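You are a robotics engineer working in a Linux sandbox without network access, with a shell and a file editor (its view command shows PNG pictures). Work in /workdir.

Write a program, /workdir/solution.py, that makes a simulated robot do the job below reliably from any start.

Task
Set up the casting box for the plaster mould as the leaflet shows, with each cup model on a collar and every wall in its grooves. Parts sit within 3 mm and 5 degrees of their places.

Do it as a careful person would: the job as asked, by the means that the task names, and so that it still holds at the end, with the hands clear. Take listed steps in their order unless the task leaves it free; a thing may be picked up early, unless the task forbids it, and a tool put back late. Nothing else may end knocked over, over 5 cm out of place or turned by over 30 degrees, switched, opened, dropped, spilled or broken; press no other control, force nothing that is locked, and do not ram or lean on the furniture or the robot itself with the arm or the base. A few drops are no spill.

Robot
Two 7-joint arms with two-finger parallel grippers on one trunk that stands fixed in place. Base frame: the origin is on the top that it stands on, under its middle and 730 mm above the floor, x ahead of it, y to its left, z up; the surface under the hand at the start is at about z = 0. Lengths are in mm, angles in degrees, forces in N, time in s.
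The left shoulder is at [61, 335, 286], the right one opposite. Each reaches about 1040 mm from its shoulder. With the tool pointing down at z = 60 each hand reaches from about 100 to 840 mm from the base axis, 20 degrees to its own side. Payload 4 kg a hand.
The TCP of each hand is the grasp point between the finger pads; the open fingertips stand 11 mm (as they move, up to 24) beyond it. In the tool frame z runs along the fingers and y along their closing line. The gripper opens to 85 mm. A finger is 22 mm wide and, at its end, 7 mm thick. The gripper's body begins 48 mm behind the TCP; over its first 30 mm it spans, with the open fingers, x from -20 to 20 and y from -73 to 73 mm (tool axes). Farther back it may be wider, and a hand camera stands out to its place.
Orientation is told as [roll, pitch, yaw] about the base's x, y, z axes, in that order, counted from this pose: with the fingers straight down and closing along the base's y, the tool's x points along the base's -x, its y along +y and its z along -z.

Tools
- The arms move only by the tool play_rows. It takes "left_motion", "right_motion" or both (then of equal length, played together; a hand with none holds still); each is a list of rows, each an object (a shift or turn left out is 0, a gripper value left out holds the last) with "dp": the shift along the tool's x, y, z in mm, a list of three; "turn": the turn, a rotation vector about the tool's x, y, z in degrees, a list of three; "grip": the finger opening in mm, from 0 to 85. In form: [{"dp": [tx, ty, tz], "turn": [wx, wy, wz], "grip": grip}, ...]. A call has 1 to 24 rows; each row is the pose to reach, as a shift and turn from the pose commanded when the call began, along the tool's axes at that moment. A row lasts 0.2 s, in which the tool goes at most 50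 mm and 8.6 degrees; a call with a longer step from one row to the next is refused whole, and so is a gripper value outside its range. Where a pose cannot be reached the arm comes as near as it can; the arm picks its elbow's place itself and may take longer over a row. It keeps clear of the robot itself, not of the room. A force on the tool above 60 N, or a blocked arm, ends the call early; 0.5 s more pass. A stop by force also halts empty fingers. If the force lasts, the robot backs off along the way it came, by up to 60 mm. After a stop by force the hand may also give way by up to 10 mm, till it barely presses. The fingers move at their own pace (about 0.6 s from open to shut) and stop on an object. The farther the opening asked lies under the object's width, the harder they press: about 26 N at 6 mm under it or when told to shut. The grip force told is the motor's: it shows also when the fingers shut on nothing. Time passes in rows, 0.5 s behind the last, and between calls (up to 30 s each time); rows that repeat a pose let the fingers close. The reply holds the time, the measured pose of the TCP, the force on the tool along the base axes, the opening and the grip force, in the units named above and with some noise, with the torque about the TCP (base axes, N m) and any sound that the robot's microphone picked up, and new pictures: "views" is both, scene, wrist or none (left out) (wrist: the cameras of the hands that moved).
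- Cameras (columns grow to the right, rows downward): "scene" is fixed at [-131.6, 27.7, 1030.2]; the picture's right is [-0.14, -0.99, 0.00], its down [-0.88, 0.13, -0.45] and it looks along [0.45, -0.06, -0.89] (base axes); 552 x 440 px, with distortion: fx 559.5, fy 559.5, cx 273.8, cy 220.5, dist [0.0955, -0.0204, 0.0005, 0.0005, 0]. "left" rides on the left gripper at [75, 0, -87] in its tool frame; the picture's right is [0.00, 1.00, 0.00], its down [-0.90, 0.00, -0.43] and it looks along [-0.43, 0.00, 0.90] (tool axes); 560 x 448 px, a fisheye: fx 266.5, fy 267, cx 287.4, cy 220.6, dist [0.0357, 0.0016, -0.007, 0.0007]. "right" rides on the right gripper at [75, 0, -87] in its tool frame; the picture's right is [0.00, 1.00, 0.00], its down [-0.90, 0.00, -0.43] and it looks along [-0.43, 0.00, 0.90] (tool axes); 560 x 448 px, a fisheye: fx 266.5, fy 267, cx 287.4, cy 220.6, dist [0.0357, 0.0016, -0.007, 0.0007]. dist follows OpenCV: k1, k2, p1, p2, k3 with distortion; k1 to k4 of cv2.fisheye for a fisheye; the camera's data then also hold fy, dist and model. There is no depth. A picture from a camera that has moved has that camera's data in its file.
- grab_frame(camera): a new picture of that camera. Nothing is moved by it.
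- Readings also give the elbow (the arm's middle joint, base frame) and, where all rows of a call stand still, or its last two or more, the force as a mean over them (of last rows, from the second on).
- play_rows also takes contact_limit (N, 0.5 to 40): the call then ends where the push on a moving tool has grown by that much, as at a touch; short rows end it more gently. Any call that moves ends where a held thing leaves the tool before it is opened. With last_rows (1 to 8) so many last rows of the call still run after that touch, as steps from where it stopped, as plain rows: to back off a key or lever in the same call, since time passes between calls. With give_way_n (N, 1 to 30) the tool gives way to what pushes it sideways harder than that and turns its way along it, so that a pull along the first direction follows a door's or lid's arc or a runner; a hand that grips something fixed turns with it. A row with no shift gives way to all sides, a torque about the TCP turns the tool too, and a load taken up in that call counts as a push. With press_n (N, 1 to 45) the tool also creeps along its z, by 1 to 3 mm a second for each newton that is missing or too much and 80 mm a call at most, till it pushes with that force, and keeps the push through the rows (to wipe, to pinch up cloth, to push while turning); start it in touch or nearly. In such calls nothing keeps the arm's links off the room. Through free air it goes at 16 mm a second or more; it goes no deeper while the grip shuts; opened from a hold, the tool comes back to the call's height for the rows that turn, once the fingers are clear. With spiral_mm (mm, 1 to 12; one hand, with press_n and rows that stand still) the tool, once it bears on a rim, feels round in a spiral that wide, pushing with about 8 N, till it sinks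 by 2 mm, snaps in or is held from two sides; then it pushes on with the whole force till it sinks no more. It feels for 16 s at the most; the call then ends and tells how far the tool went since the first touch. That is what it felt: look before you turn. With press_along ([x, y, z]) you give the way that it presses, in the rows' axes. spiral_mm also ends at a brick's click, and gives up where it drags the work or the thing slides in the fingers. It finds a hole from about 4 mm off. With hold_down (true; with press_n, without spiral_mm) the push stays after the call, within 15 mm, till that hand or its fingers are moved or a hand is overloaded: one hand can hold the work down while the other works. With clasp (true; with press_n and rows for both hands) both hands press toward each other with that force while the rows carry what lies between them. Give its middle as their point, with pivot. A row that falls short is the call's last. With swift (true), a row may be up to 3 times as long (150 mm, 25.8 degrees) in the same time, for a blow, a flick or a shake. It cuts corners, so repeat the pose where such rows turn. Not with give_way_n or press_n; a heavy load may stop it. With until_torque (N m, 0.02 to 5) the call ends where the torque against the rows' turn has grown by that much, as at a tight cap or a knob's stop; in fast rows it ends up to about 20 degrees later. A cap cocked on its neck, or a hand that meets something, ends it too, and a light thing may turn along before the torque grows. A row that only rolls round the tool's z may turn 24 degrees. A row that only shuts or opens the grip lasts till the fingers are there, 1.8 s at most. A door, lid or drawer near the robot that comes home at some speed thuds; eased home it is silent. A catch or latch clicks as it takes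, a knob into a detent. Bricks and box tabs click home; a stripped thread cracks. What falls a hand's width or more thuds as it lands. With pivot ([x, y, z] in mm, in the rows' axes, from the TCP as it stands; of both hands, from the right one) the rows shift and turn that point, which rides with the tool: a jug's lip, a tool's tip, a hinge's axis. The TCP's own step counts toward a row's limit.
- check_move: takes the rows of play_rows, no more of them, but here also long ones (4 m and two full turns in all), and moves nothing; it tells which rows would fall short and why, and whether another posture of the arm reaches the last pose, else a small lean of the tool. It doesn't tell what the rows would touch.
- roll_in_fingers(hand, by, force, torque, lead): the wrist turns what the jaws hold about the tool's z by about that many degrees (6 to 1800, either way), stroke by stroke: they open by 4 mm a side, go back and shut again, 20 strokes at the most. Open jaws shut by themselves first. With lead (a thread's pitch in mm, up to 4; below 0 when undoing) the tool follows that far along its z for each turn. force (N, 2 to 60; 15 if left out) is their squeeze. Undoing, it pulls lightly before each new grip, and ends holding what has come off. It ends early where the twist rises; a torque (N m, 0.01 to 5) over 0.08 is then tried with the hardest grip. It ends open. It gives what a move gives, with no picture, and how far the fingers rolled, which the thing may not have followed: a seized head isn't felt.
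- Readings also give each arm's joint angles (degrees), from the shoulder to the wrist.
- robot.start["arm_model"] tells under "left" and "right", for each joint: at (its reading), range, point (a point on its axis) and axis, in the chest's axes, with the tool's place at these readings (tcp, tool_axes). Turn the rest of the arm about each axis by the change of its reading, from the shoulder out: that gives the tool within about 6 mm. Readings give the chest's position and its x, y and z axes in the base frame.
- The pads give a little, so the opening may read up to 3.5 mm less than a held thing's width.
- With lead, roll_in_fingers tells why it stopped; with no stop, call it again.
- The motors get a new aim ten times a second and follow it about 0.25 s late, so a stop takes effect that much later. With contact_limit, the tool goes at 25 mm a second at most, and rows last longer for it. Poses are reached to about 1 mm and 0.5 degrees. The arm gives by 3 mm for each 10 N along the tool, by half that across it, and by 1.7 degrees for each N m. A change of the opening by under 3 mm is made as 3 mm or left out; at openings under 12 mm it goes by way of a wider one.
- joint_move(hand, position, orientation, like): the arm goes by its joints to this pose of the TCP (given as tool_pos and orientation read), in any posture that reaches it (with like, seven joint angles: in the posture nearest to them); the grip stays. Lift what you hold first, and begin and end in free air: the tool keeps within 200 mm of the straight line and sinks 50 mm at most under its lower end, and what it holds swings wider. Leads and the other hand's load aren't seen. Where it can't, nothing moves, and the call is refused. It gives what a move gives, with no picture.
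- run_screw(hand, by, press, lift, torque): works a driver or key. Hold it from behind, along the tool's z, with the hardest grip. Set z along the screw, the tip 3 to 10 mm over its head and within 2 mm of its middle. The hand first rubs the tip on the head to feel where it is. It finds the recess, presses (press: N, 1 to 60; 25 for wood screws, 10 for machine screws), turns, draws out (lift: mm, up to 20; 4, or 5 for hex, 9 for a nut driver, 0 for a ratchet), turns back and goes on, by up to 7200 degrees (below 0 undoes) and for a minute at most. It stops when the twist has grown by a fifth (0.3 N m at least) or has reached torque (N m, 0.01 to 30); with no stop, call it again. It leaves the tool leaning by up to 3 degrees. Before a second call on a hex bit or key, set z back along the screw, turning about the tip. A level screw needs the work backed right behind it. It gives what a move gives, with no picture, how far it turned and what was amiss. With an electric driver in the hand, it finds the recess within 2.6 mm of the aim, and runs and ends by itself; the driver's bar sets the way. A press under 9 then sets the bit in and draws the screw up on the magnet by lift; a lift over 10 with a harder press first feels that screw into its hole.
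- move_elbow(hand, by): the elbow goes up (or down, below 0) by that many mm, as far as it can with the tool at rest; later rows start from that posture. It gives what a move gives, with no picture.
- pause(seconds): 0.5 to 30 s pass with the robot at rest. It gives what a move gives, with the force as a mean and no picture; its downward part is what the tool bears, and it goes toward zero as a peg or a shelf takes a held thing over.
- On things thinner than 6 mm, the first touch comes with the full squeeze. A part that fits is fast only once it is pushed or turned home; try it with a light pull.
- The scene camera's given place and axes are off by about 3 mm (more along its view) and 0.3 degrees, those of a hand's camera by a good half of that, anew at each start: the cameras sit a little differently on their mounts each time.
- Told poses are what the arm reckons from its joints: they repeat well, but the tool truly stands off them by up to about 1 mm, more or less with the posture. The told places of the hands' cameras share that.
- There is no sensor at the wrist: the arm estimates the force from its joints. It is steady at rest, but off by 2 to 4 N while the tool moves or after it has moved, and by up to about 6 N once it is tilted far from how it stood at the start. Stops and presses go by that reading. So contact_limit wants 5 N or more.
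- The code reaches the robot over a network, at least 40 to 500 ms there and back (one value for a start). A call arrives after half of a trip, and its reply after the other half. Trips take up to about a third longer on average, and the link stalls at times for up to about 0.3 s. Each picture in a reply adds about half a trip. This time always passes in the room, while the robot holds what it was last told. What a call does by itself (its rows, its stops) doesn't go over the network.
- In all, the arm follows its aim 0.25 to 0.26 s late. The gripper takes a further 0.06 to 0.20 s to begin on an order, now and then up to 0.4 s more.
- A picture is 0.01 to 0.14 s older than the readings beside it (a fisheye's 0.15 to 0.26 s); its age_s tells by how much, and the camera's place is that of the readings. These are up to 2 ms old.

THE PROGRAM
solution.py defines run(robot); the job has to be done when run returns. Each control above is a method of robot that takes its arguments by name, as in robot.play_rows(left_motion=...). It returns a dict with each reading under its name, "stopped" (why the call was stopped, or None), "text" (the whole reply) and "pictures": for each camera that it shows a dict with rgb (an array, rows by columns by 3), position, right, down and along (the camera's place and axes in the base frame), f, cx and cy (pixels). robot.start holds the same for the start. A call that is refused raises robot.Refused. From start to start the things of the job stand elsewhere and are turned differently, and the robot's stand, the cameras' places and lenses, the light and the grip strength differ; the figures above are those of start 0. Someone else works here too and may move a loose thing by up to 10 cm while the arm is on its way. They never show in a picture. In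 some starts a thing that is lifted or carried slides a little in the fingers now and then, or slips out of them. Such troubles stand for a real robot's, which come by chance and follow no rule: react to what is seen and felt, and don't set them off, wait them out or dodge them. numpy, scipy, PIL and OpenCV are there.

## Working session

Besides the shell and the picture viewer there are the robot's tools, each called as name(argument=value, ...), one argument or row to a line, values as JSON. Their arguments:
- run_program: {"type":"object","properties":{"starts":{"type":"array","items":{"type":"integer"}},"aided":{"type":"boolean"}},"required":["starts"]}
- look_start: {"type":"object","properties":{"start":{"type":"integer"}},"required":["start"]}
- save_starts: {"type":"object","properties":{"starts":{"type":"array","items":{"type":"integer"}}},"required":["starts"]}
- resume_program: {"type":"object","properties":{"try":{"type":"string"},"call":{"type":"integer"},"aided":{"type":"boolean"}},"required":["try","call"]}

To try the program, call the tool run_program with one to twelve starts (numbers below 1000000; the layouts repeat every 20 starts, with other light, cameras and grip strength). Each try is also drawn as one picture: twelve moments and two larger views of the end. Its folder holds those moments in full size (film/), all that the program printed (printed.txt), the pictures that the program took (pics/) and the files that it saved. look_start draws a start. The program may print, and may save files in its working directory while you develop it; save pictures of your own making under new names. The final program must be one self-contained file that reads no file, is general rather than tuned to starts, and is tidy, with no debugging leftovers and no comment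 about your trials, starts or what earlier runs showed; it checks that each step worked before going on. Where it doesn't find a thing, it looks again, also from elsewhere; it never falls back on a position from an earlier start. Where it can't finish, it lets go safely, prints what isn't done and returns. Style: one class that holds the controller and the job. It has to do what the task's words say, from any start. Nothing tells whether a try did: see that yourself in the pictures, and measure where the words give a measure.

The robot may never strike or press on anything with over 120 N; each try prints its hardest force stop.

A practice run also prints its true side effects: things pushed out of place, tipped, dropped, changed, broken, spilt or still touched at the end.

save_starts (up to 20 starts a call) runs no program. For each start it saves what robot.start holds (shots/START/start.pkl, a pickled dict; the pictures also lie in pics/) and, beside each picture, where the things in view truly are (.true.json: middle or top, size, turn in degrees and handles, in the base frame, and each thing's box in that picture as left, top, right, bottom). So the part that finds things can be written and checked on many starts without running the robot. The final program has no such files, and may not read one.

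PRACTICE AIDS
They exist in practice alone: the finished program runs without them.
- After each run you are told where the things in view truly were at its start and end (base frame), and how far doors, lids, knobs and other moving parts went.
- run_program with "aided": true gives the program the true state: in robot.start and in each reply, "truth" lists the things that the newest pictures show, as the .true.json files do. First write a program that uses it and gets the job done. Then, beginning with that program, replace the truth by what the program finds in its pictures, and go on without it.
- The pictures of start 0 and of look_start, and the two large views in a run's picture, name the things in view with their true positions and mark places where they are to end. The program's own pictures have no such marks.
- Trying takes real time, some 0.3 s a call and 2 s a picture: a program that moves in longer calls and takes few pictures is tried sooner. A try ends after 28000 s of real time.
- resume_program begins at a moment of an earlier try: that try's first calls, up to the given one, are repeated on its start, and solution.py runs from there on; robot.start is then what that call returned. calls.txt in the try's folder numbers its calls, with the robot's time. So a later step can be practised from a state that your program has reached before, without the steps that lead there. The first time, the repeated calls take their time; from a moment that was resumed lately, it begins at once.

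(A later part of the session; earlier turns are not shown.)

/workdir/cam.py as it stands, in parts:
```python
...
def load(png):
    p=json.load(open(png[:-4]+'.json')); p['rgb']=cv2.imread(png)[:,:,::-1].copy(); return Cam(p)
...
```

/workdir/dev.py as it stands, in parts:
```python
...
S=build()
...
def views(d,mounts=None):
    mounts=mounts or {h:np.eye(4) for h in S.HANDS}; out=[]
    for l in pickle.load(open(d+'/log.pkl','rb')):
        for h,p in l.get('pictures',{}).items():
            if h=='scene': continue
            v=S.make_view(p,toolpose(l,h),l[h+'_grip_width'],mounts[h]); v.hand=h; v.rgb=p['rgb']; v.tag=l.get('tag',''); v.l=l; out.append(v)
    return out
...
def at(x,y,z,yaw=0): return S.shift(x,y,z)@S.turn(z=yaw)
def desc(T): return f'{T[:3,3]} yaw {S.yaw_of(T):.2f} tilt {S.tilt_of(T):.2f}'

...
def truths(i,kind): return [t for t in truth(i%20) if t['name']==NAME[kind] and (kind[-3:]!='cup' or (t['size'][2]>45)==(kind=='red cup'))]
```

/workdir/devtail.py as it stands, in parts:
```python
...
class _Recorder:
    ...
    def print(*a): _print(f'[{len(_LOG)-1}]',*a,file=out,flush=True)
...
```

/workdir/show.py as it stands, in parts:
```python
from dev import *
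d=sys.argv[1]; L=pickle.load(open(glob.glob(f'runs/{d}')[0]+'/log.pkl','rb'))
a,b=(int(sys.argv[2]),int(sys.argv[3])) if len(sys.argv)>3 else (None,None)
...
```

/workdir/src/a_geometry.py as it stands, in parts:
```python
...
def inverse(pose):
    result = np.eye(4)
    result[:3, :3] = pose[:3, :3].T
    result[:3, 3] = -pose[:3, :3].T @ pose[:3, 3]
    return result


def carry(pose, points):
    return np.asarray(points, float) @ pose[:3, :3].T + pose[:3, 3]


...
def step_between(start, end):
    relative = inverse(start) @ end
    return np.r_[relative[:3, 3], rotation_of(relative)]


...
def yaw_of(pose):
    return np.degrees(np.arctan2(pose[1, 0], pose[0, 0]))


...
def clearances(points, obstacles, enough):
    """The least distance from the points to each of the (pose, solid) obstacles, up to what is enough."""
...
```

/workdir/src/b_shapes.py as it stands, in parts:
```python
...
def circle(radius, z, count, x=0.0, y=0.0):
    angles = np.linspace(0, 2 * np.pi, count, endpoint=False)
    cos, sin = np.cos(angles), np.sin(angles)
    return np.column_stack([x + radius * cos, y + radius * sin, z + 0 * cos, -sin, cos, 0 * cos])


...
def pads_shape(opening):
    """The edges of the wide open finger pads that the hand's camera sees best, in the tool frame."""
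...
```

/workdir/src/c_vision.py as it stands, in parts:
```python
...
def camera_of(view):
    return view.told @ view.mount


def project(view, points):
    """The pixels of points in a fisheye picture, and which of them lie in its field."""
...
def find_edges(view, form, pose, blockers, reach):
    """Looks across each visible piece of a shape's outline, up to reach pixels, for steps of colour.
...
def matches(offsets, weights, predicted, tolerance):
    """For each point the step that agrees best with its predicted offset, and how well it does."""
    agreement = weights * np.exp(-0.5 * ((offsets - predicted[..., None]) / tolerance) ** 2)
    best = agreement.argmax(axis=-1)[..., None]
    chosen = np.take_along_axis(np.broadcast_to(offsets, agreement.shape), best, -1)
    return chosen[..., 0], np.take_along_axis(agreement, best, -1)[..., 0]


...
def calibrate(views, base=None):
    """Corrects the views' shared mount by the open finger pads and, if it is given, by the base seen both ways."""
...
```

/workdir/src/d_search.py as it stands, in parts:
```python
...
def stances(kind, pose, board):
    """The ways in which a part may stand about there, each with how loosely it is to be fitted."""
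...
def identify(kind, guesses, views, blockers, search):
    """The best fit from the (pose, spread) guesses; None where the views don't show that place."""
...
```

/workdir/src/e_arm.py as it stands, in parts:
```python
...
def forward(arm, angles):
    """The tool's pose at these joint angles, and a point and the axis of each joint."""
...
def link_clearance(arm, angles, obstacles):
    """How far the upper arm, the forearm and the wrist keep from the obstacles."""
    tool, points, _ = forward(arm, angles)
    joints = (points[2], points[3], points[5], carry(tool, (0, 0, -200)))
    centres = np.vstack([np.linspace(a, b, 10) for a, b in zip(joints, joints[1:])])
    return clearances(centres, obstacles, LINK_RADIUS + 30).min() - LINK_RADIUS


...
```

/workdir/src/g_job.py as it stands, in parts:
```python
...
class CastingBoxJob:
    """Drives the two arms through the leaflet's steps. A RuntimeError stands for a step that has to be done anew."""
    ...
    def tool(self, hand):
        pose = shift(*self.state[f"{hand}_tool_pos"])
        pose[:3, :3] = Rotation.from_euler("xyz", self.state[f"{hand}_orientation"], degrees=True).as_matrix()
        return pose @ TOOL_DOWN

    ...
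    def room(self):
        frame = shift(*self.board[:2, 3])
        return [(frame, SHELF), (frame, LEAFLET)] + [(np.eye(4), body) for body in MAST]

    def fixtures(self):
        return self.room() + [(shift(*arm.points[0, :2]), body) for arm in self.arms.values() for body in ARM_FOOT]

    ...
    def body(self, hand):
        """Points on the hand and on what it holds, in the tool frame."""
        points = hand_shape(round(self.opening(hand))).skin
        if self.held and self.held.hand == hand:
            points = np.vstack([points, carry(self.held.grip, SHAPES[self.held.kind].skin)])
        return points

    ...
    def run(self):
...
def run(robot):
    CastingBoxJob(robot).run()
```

View /workdir/view/a.png

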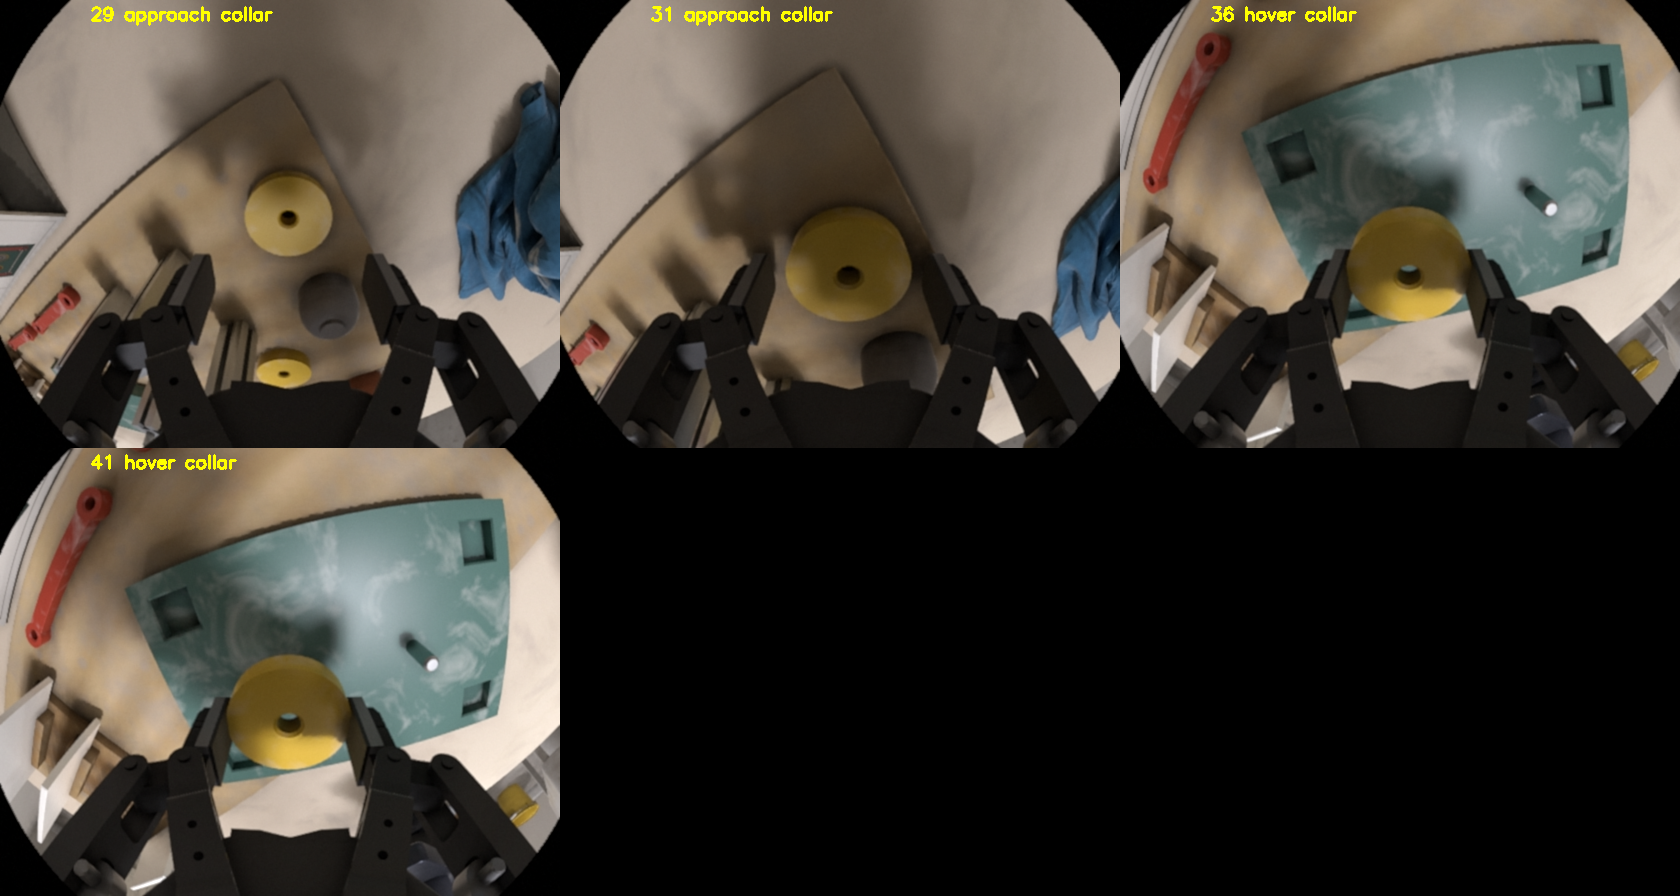

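```bash
cd /workdir && cat > t14.py <<'E'
from dev import *
d=sys.argv[1]; i=int(d.split('start')[1]); M={h:np.eye(4) for h in S.HANDS}; V=views('runs/'+d,M)
for v in V[:2]:
    S.calibrate([v]); print(v.hand,'pads',S.step_between(np.eye(4),v.mount))
b=truths(i,'base')[0]; base=at(*b['centre'][:2],11.5,b['yaw'])
for h in S.HANDS:
    own=[v for v in V[2:] if v.hand==h and v.tag=='survey']; ends=[own[0],own[-1]]
    for v in ends: f=S.identify('base',S.stances('base',base,None),[v],[],6); print('  single',S.yaw_of(v.tool@S.TOOL_DOWN).round(),desc(f.pose),round(f.support,2),f.count)
    f=S.identify('base',S.stances('base',base,None),ends,[],6); print('  both',desc(f.pose),f.support)
    S.calibrate(ends,f.pose); print(h,'cal',S.step_between(np.eye(4),M[h]))
    for v in ends: f=S.identify('base',S.stances('base',base,None),[v],[],6); print('  single',desc(f.pose),round(f.support,2),f.count)
for v in V:
    if v.tag.startswith(('release','hover')):
        f=S.identify('base',S.stances('base',f.pose,None),[v],[],6); print(v.tag,v.tool[:3,3],S.yaw_of(v.tool@S.TOOL_DOWN).round(),desc(f.pose),round(f.support,2),f.count)
E
python t14.py 013_start3;  python t14.py 013_start0 | head -12
```

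```text
right pads [-0.5   1.31  1.71  0.    0.02  0.  ]
left pads [-1.74  2.   -1.07 -0.01 -0.04 -0.09]
  single 90.0 [209.88 -78.32  11.19] yaw 58.06 tilt 0.15 0.88 439
  single -90.0 [209.3  -79.13  11.24] yaw 58.03 tilt 0.15 0.87 432
  both [209.53 -78.83  11.32] yaw 58.03 tilt 0.12 0.8465399384591034
left cal [-0.91  1.97 -1.31  0.04 -0.16 -0.07]
  single [209.57 -78.66  11.28] yaw 57.98 tilt 0.19 0.87 440
  single [209.61 -78.73  11.4 ] yaw 57.96 tilt 0.07 0.87 432
  single -90.0 [209.   -80.75  11.15] yaw 58.24 tilt 0.22 0.86 430
  single 90.0 [209.84 -78.99  11.11] yaw 58.23 tilt 0.14 0.87 442
  both [209.28 -80.1   11.6 ] yaw 58.21 tilt 0.26 0.7627169812069834
right cal [-0.47  1.28  3.95  0.38  0.08  0.05]
  single [209.31 -80.06   8.68] yaw 58.22 tilt 0.19 0.86 430
  single [209.55 -79.67   8.71] yaw 58.20 tilt 0.55 0.87 444
hover collar [230.4 -44.9  96.6] 133.0 [209.   -79.46   8.82] yaw 58.27 tilt 0.48 0.81 383
hover collar [236.1 -47.   97.2] 133.0 [209.12 -79.29   8.74] yaw 58.24 tilt 0.45 0.81 385
release collar [232.9 -45.1 112.3] 133.0 [209.08 -79.24   8.69] yaw 58.25 tilt 0.43 0.89 415
hover collar [ 194.8 -111.6   97.5] -167.0 [207.71 -79.99  10.28] yaw 58.22 tilt 0.18 0.66 299
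release collar [ 229.  -105.5  104.5] -167.0 [207.48 -80.     9.63] yaw 58.28 tilt 0.21 0.85 384
right pads [-0.98 -1.26  1.15  0.02  0.02  0.11]
left pads [-3.28 -1.72 -1.6   0.01 -0.02  0.1 ]
  single 90.0 [248.01 -33.36  10.79] yaw -5.92 tilt 0.64 0.88 420
  single -90.0 [247.96 -32.64  10.31] yaw -5.87 tilt 0.91 0.87 418
  both [248.04 -32.96  10.3 ] yaw -5.92 tilt 0.74 0.8492341591428024
left cal [-3.16 -2.13 -1.37 -0.13 -0.06  0.11]
  single [248.04 -33.02  10.6 ] yaw -5.95 tilt 0.68 0.88 420
  single [247.93 -32.98  10.12] yaw -5.90 tilt 0.88 0.87 418
  single -90.0 [247.39 -32.7    9.89] yaw -6.06 tilt 0.81 0.85 418
  single 90.0 [248.64 -34.76  10.06] yaw -6.08 tilt 0.76 0.86 421
  both [247.82 -33.74   8.8 ] yaw -6.24 tilt 0.82 0.6594928586997416
right cal [-1.31 -1.03  1.71 -0.1   0.19  0.17]
```

```bash
cd /workdir && cat > t14.py <<'E'
from dev import *
for d in sys.argv[1:]:
    i=int(d.split('start')[1]); M={h:np.eye(4) for h in S.HANDS}; V=views('runs/'+d,M)
    for h in S.HANDS:
        own=[v for v in V if v.hand==h and v.opening>84][:7]; out=[]
        for v in own:
            M[h][:]=np.eye(4); S.calibrate([v]); out.append(M[h][:3,3].copy())
        M[h][:]=np.eye(4); S.calibrate(own)
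        print(d,h,M[h][:3,3],'sd',np.std(out,0),'max',np.abs(np.array(out)-M[h][:3,3]).max(0))
E
python t14.py 013_start3 013_start0 $(ls runs | grep 012_)
```

```text
013_start3 left [-1.59  2.03 -0.62] sd [0.54 0.23 0.28] max [0.71 0.6  1.33]
013_start3 right [0.12 0.35 2.59] sd [0.76 0.46 0.17] max [1.69 0.95 1.45]
013_start0 left [-3.17 -1.83 -1.62] sd [0.23 0.23 0.04] max [0.34 0.42 0.13]
013_start0 right [-1.07 -0.69  1.41] sd [0.34 0.33 0.11] max [0.81 0.58 0.26]
012_start10 left [-1.1   0.16 -1.36] sd [0.33 0.26 0.28] max [0.76 0.47 0.54]
012_start10 right [ 1.87  0.01 -2.12] sd [0.58 0.46 0.3 ] max [1.42 0.88 0.69]
012_start14 left [-1.28 -0.98 -1.07] sd [0.26 0.32 0.21] max [0.56 0.56 0.43]
012_start14 right [ 0.35  1.09 -4.48] sd [0.42 0.47 0.67] max [0.84 1.18 1.3 ]
012_start15 left [0.47 0.57 1.65] sd [0.41 0.25 0.14] max [0.84 0.64 0.35]
012_start15 right [-0.43  1.77 -0.82] sd [0.16 0.22 0.14] max [0.37 0.56 0.22]
012_start17 left [-1.19  2.64  1.89] sd [0.21 0.19 0.22] max [0.53 0.38 0.48]
012_start17 right [-0.13  2.    3.09] sd [0.46 0.22 0.23] max [1.22 0.35 0.41]
012_start2 left [-0.9  -0.27 -4.79] sd [0.27 0.08 0.09] max [0.49 0.13 0.22]
012_start2 right [-0.33 -0.41 -1.6 ] sd [0.24 0.15 0.12] max [0.53 0.33 0.19]
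012_start3 left [-1.78  2.25 -1.13] sd [0.28 0.54 0.22] max [0.48 0.94 0.57]
012_start3 right [-0.65  1.06  1.97] sd [0.49 0.59 0.4 ] max [1.16 1.6  0.89]
012_start6 left [ 0.12  1.35 -0.01] sd [0.28 0.28 0.15] max [0.45 0.45 0.33]
012_start6 right [ 2.72 -1.04 -3.27] sd [0.49 0.51 0.33] max [1.1  1.33 0.71]
012_start7 left [-0.31  0.21  2.2 ] sd [0.29 0.2  0.31] max [0.69 0.45 0.63]
012_start7 right [-0.65 -0.23 -2.69] sd [0.45 0.32 0.36] max [1.15 0.66 0.7 ]
```

```bash
cd /workdir && cat > t15.py <<'E'
from dev import *
d='013_start3'; M={h:np.eye(4) for h in S.HANDS}; V=views('runs/'+d,M); h='right'
own=[v for v in V if v.hand==h and v.opening>84][:7]; ims=[]
for v in own[:6]:
    M[h][:]=np.eye(4); S.calibrate([v]); print(M[h][:3,3],v.opening)
    z=6; im=cv2.resize((255*(v.rgb/255.)**0.55).astype(np.uint8),None,fx=z,fy=z,interpolation=cv2.INTER_CUBIC)
    e=S.find_edges(v,S.pads_shape(v.opening),v.tool,[],3); px=S.project(v,e.points)[0]; ag=S.matches(e.offsets,e.weights,np.zeros(len(px)),1.0)[1]
    for p,a in zip(px,ag): cv2.circle(im,tuple(np.round(((p+.5)*z-.5)*8).astype(int)),10,(0,255,0) if a>0.4 else (255,0,255),-1,cv2.LINE_AA,3)
    ims.append(np.hstack([im[240*z:320*z,150*z:215*z],im[240*z:320*z,360*z:425*z]]))
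cv2.imwrite('view/a.png',np.vstack([np.hstack(ims[i:i+2]) for i in (0,2,4)])[...,::-1])
E
python t15.py
```

```text
[-0.5   1.31  1.71] 85.2
[0.72 0.2  1.4 ] 85.2
[0.18 0.57 1.15] 85.2
[0.29 0.38 1.58] 85.2
[-1.09  0.13  1.31] 85.2
[-1.56  0.19  1.43] 85.2
```

View /workdir/view/a.png

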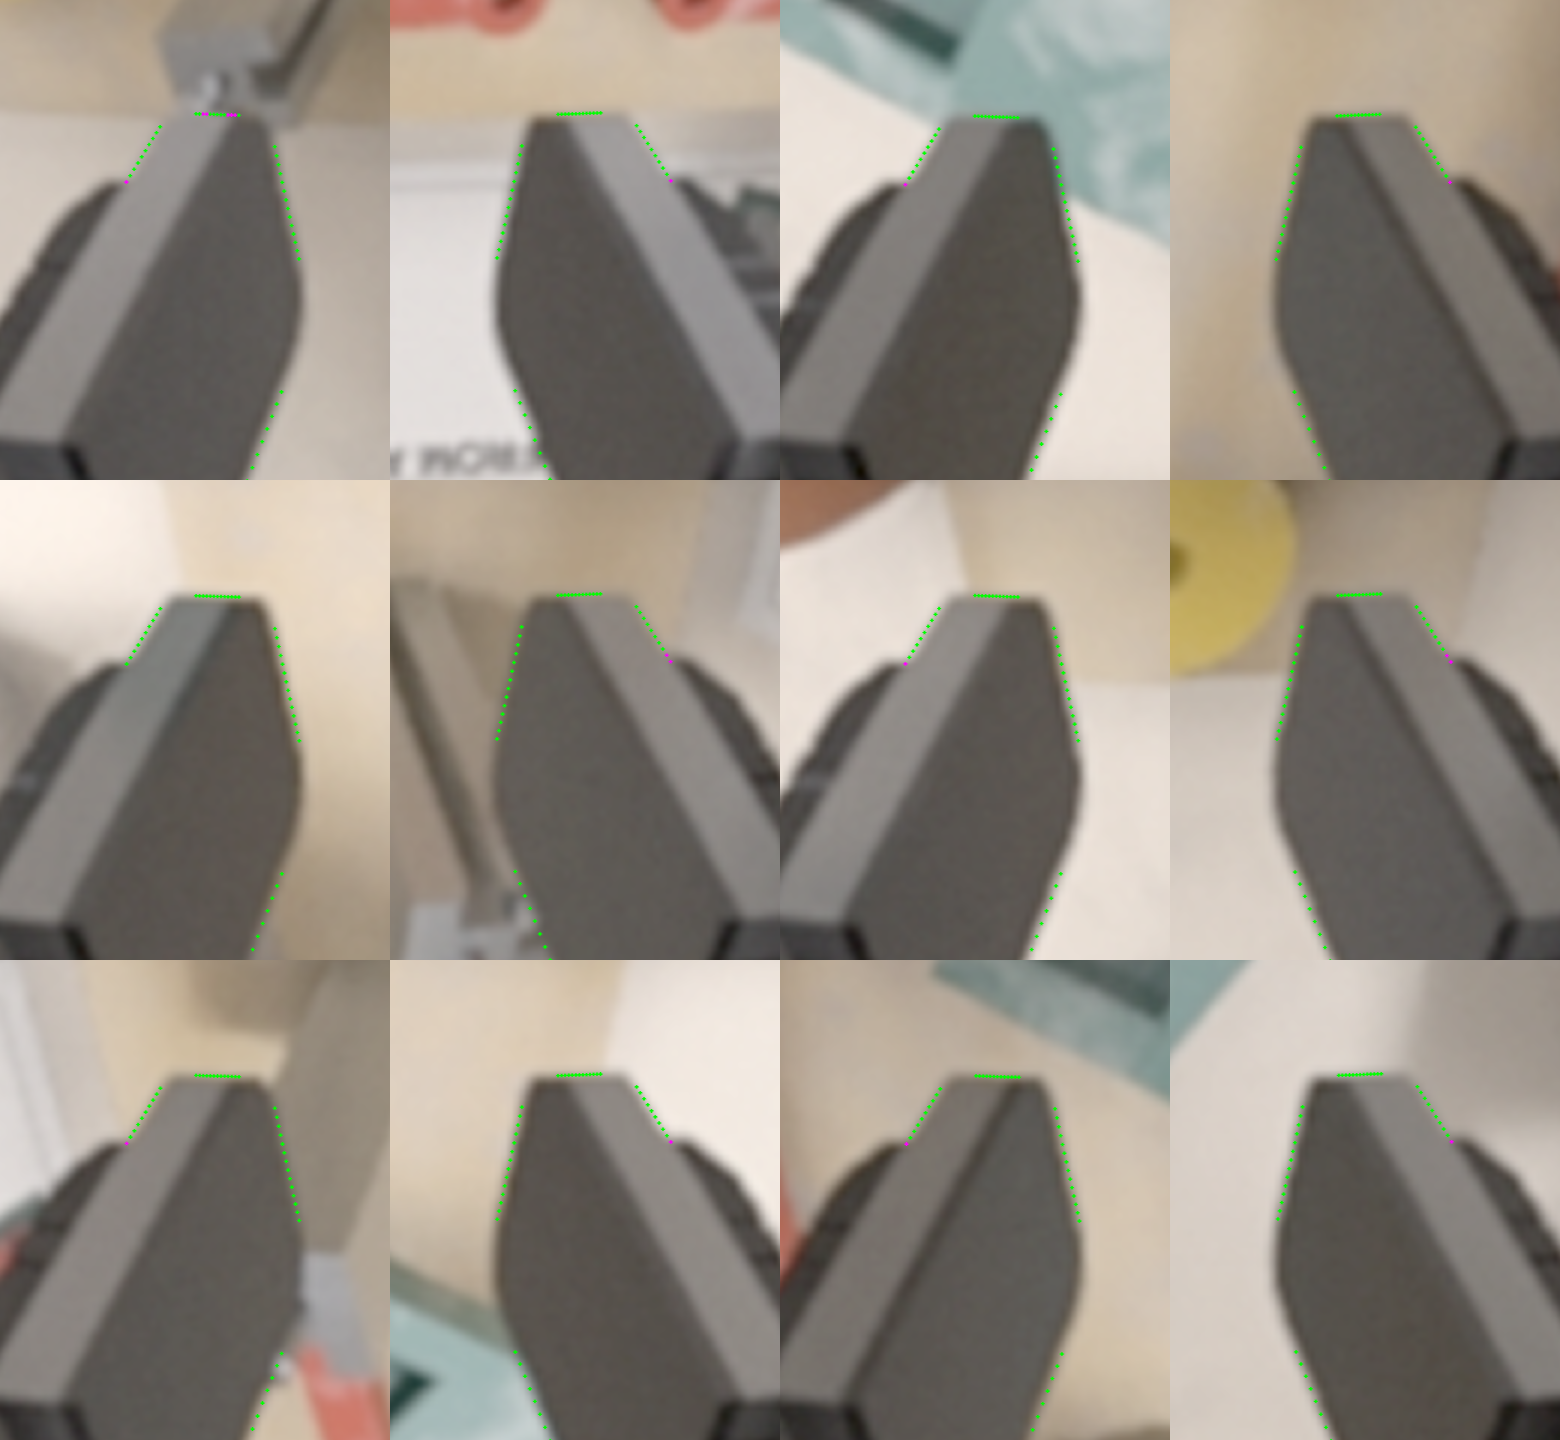

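```bash
cd /workdir && cat > t15.py <<'E'
from dev import *
for d in ('013_start3','013_start0'):
  M={h:np.eye(4) for h in S.HANDS}; V=views('runs/'+d,M); h='right'
  own=[v for v in V if v.hand==h]; ref=None
  for v in own[:12]:
    R=S.inverse(v.tool)@v.told; ref=R if ref is None else ref
    print(v.tag[:12].ljust(12),v.tool[:3,3],round(S.yaw_of(v.tool@S.TOOL_DOWN)),R[:3,3],S.step_between(ref,R)[3:])
  print(ref, v.l['pictures'][h]['right'],v.l['pictures'][h]['position'])
E
python t15.py
```

```text
start        [ 284.1 -246.6  292.6] 0 [ 76.05  -0.02 -86.67] [0. 0. 0.]
survey       [230.5 -78.8 175. ] -90 [ 75.   -1.3 -86.8] [ 0.02  0.07 -0.01]
survey       [ 300.1 -169.9  200.4] -90 [ 75.2  -0.8 -86.5] [ 0.03  0.03 -0.04]
survey       [ 300.1 -380.   199.8] -90 [ 75.15  -0.8  -86.87] [ 0.02  0.01 -0.04]
survey       [ 300.  -380.1  200.1] 90 [ 74.8    0.56 -86.86] [ 0.06  0.02 -0.03]
survey       [230.  -79.2 175.2] 90 [ 74.91   1.17 -86.84] [ 0.05 -0.07 -0.01]
approach col [ 380.2 -472.1   93.8] 150 [ 74.28   0.33 -86.63] [0.02 0.01 0.01]
approach col [ 380.3 -472.8   34. ] 150 [ 74.54   0.18 -86.23] [ 0.02  0.02 -0.02]
hover collar [230.4 -44.9  96.6] 133 [ 74.24   0.43 -86.67] [0.08 0.05 0.  ]
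hover collar [236.1 -47.   97.2] 133 [ 74.59   0.43 -86.72] [0.07 0.02 0.03]
release coll [232.9 -45.1 112.3] 133 [ 74.44   0.37 -86.77] [ 0.   -0.04  0.04]
approach col [ 231.8 -422.8   84.8] 90 [ 75.45   0.99 -86.64] [ 0.05 -0.11 -0.02]
[[ -0.    -0.9   -0.43  76.05]
 [  1.    -0.    -0.    -0.02]
 [ -0.    -0.43   0.9  -86.67]
 [  0.     0.     0.     1.  ]] [-1. -0. -0.] [ 231.2 -534.4  112.1]
start        [ 384.  -253.   364.6] 0 [ 74.6   0.2 -87. ] [0. 0. 0.]
survey       [247.9 -33.1 175.3] -90 [ 75.11   0.74 -86.84] [ 0.01 -0.13  0.01]
survey       [ 300.1 -169.5  200. ] -90 [ 75.25   0.42 -86.83] [ 0.01 -0.11  0.01]
survey       [ 299.6 -379.9  200.4] -90 [ 75.35   0.52 -86.73] [ 0.02 -0.1   0.02]
survey       [ 300.1 -380.2  199.7] 90 [ 74.75  -0.42 -86.93] [-0.05 -0.03 -0.01]
survey       [248.2 -33.1 174.5] 90 [ 74.8   -0.64 -87.1 ] [-0.03 -0.01  0.07]
approach col [ 271.1 -201.4   93.8] -60 [ 75.29   0.5  -86.77] [ 0.07 -0.07 -0.05]
approach col [ 278.8 -214.4   36.5] -60 [ 75.05   0.3  -86.75] [-0.   -0.08 -0.04]
hover collar [209.2 -28.3  95.5] -156 [ 75.84   0.23 -87.24] [-0.12 -0.1   0.04]
release coll [223.7 -21.9 111.5] -156 [ 75.48   0.18 -86.9 ] [-0.05 -0.13 -0.08]
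approach col [ 183.9 -263.7   74.6] -135 [ 76.21   0.47 -87.18] [-0.08 -0.11 -0.06]
approach col [ 160.1 -287.6   25.3] -135 [ 75.81   0.25 -87.14] [-0.04 -0.02 -0.05]
[[  0.    -0.9   -0.43  74.6 ]
 [  1.     0.     0.     0.2 ]
 [ -0.    -0.43   0.9  -87.  ]
 [  0.     0.     0.     1.  ]] [ 0.71 -0.71 -0.  ] [ 239.8 -208.8   53.2]
```

```bash
cd /workdir && cat > replay.py <<'E'
from dev import *
import types,time
S.NOTE=lambda t:None
class End(BaseException): pass
class Fake:
    class Refused(Exception): pass
    def __init__(s,L,upto): s.L=L; s.start=L[0]; s.i=0; s.upto=upto
    def __getattr__(s,name):
        def call(**kw):
            s.i+=1
            if s.i>=min(len(s.L),s.upto+1): raise End()
            l=s.L[s.i]
            if l['call'][0]!=name: print('MISMATCH at',s.i,name,l['call'][0]); raise End()
            if 'refused' in l: raise s.Refused(l['refused'])
            return l
        return call
def replay(d,upto=10**6,quiet=True):
    L=pickle.load(open(glob.glob(f'runs/{d}')[0]+'/log.pkl','rb')); R=Fake(L,upto); J=S.CastingBoxJob(R)
    S.print=(lambda *a:None) if quiet else (lambda *a:print(f'[{R.i}]',*a))
    try: J.run()
    except End: pass
    except RuntimeError as e: print('ERR',R.i,e)
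    return J,L
E
cat > t16.py <<'E'
from replay import *
orig=S.route; keep=[]
def route(arm,start,end,margin,splits=3):
    r=orig(arm,start,end,margin,splits)
    if splits==3: keep[:]=[arm,start,end,margin]
    return r
S.route=route
J,L=replay('013_start0')
arm,start,end,margin=keep; print(start,end); body=J.body('right')[::3]
for a in np.linspace(start,end,14):
    T=S.forward(arm,a)[0]; p=S.carry(T,body); print(T[:3,3],round(S.yaw_of(T@S.TOOL_DOWN)),'low %.0f fix %.0f link %.0f'%(p[:,2].min(),S.clearances(p,J.fixtures(),15).min(),S.link_clearance(arm,a,J.room())))
E
time python t16.py
```

```text
ERR 146 the right hand finds no clear way
[ 31.8  49.2  59.   72.9 -22.7 109.4  33.4] [ 40.89  13.91   0.   114.52 -24.57  77.45 -35.91]
[ 444.94 -312.75  241.77] -173 low 152 fix 15 link 5
[ 434.8  -290.12  235.21] -174 low 145 fix 15 link 1
[ 422.65 -266.38  230.17] -175 low 140 fix 15 link -9
[ 408.3  -242.05  226.69] -176 low 136 fix 15 link -6
[ 391.62 -217.69  224.76] -177 low 134 fix 15 link -14
[ 372.53 -193.87  224.26] -178 low 134 fix 15 link -6
[ 351.04 -171.15  225.03] -179 low 135 fix 15 link -12
[ 327.23 -150.09  226.85] -180 low 137 fix 15 link -0
[ 301.25 -131.21  229.42] 179 low 139 fix 15 link -2
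[ 273.37 -114.99  232.43] 178 low 142 fix 15 link 9
[ 243.91 -101.84  235.52] 177 low 146 fix 15 link 18
[213.29 -92.1  238.34] 176 low 149 fix 15 link 21
[181.99 -86.01 240.52] 175 low 151 fix 15 link 30
[150.55 -83.72 241.71] 174 low 152 fix 15 link 30
real	0m43.562s
user	0m44.060s
sys	0m0.627s
```

```bash
cd /workdir && cat > t17.py <<'E'
from dev import *
ims=[]
for d in sorted(glob.glob('runs/0*')):
    try: V=views(d)
    except Exception as e: continue
    for k,v in enumerate(V):
        c=S.camera_of(v); P=np.array([[420,y,620] for y in range(-400,400,50)])
        px,ok=S.project(v,P)
        if ok.sum()>3: print(d,k,c[:3,3],c[:3,2],ok.sum())
E
python t17.py | head -20; grep -l "leant" runs/*/printed.txt runs/*/calls.txt 2>/dev/null | head; ls runs/013_start0
```

```text
runs/005_start0 3 [225.9 175.9 353.6] [0.92 0.36 0.18] 4
runs/006_start0 0 [330.3  43.6 262.2] [-0.   -0.94  0.35] 6
runs/006_start0 1 [250.6  43.7 312.2] [ 0.   -0.94  0.35] 7
runs/006_start0 2 [430.3  74.  312. ] [-0.   -0.94  0.35] 7
runs/006_start7 0 [330.2  44.3 262.3] [-0.   -0.94  0.35] 7
runs/006_start7 1 [250.4  44.  311.9] [-0.   -0.94  0.35] 7
runs/006_start7 2 [430.4  74.  312.5] [-0.   -0.94  0.35] 7
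runs/008_start18 12 [299.7 157.9 214.1] [ 0.   -0.9   0.43] 9
runs/008_start18 13 [299.7 157.8 214.1] [ 0.   -0.9   0.43] 9
runs/008_start18 14 [299.7 157.8 214.1] [ 0.   -0.9   0.43] 9
runs/008_start18 21 [299.7 157.8 214.1] [ 0.   -0.9   0.43] 9
runs/008_start18 22 [299.7 157.8 214.1] [ 0.   -0.9   0.43] 9
runs/008_start18 23 [299.7 157.8 214.1] [ 0.   -0.9   0.43] 9
runs/008_start18 30 [299.7 157.8 214.1] [ 0.   -0.9   0.43] 9
runs/008_start18 31 [299.7 157.8 214.1] [ 0.   -0.9   0.43] 9
runs/008_start18 32 [299.7 157.8 214.1] [ 0.   -0.9   0.43] 9
runs/008_start18 39 [299.7 157.9 214.1] [ 0.   -0.9   0.43] 9
runs/008_start18 40 [299.7 157.8 214.1] [ 0.   -0.9   0.43] 9
runs/008_start18 41 [299.7 157.8 214.1] [ 0.   -0.9   0.43] 9
runs/008_start18 48 [299.7 157.8 214.1] [ 0.   -0.9   0.43] 9
runs/004_start0/printed.txt
runs/006_start0/printed.txt
runs/006_start3/printed.txt
calls.txt
film
film.png
log.pkl
log.txt
pics
printed.txt
solution.py
```

```bash
cd /workdir && cat > t17.py <<'E'
from dev import *
ims=[]
for d,ks in (('runs/006_start0',(0,1,2)),('runs/006_start7',(0,1,2))):
    V=views(d); i=int(d.split('start')[1]); bx=max(t['centre'][0] for t in truths(i,'long wall'))-75
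    for k in ks:
        v=V[k]; im=cv2.resize((255*(v.rgb/255.)**0.6).astype(np.uint8),None,fx=1,fy=1)
        for P,c in (([[bx+60,y,620] for y in range(-900,400,20)],(255,0,0)),([[x,-500,620] for x in range(bx.__int__()+60,700,20)],(0,255,0))):
            px,ok=S.project(v,np.array(P,float))
            for p in px[ok]: cv2.circle(im,tuple(np.round(p).astype(int)),1,c,-1)
        ims.append(im)
cv2.imwrite('view/a.png',np.vstack([np.hstack(ims[:3]),np.hstack(ims[3:])])[...,::-1])
E
python t17.py
```

```text
(no output)
```

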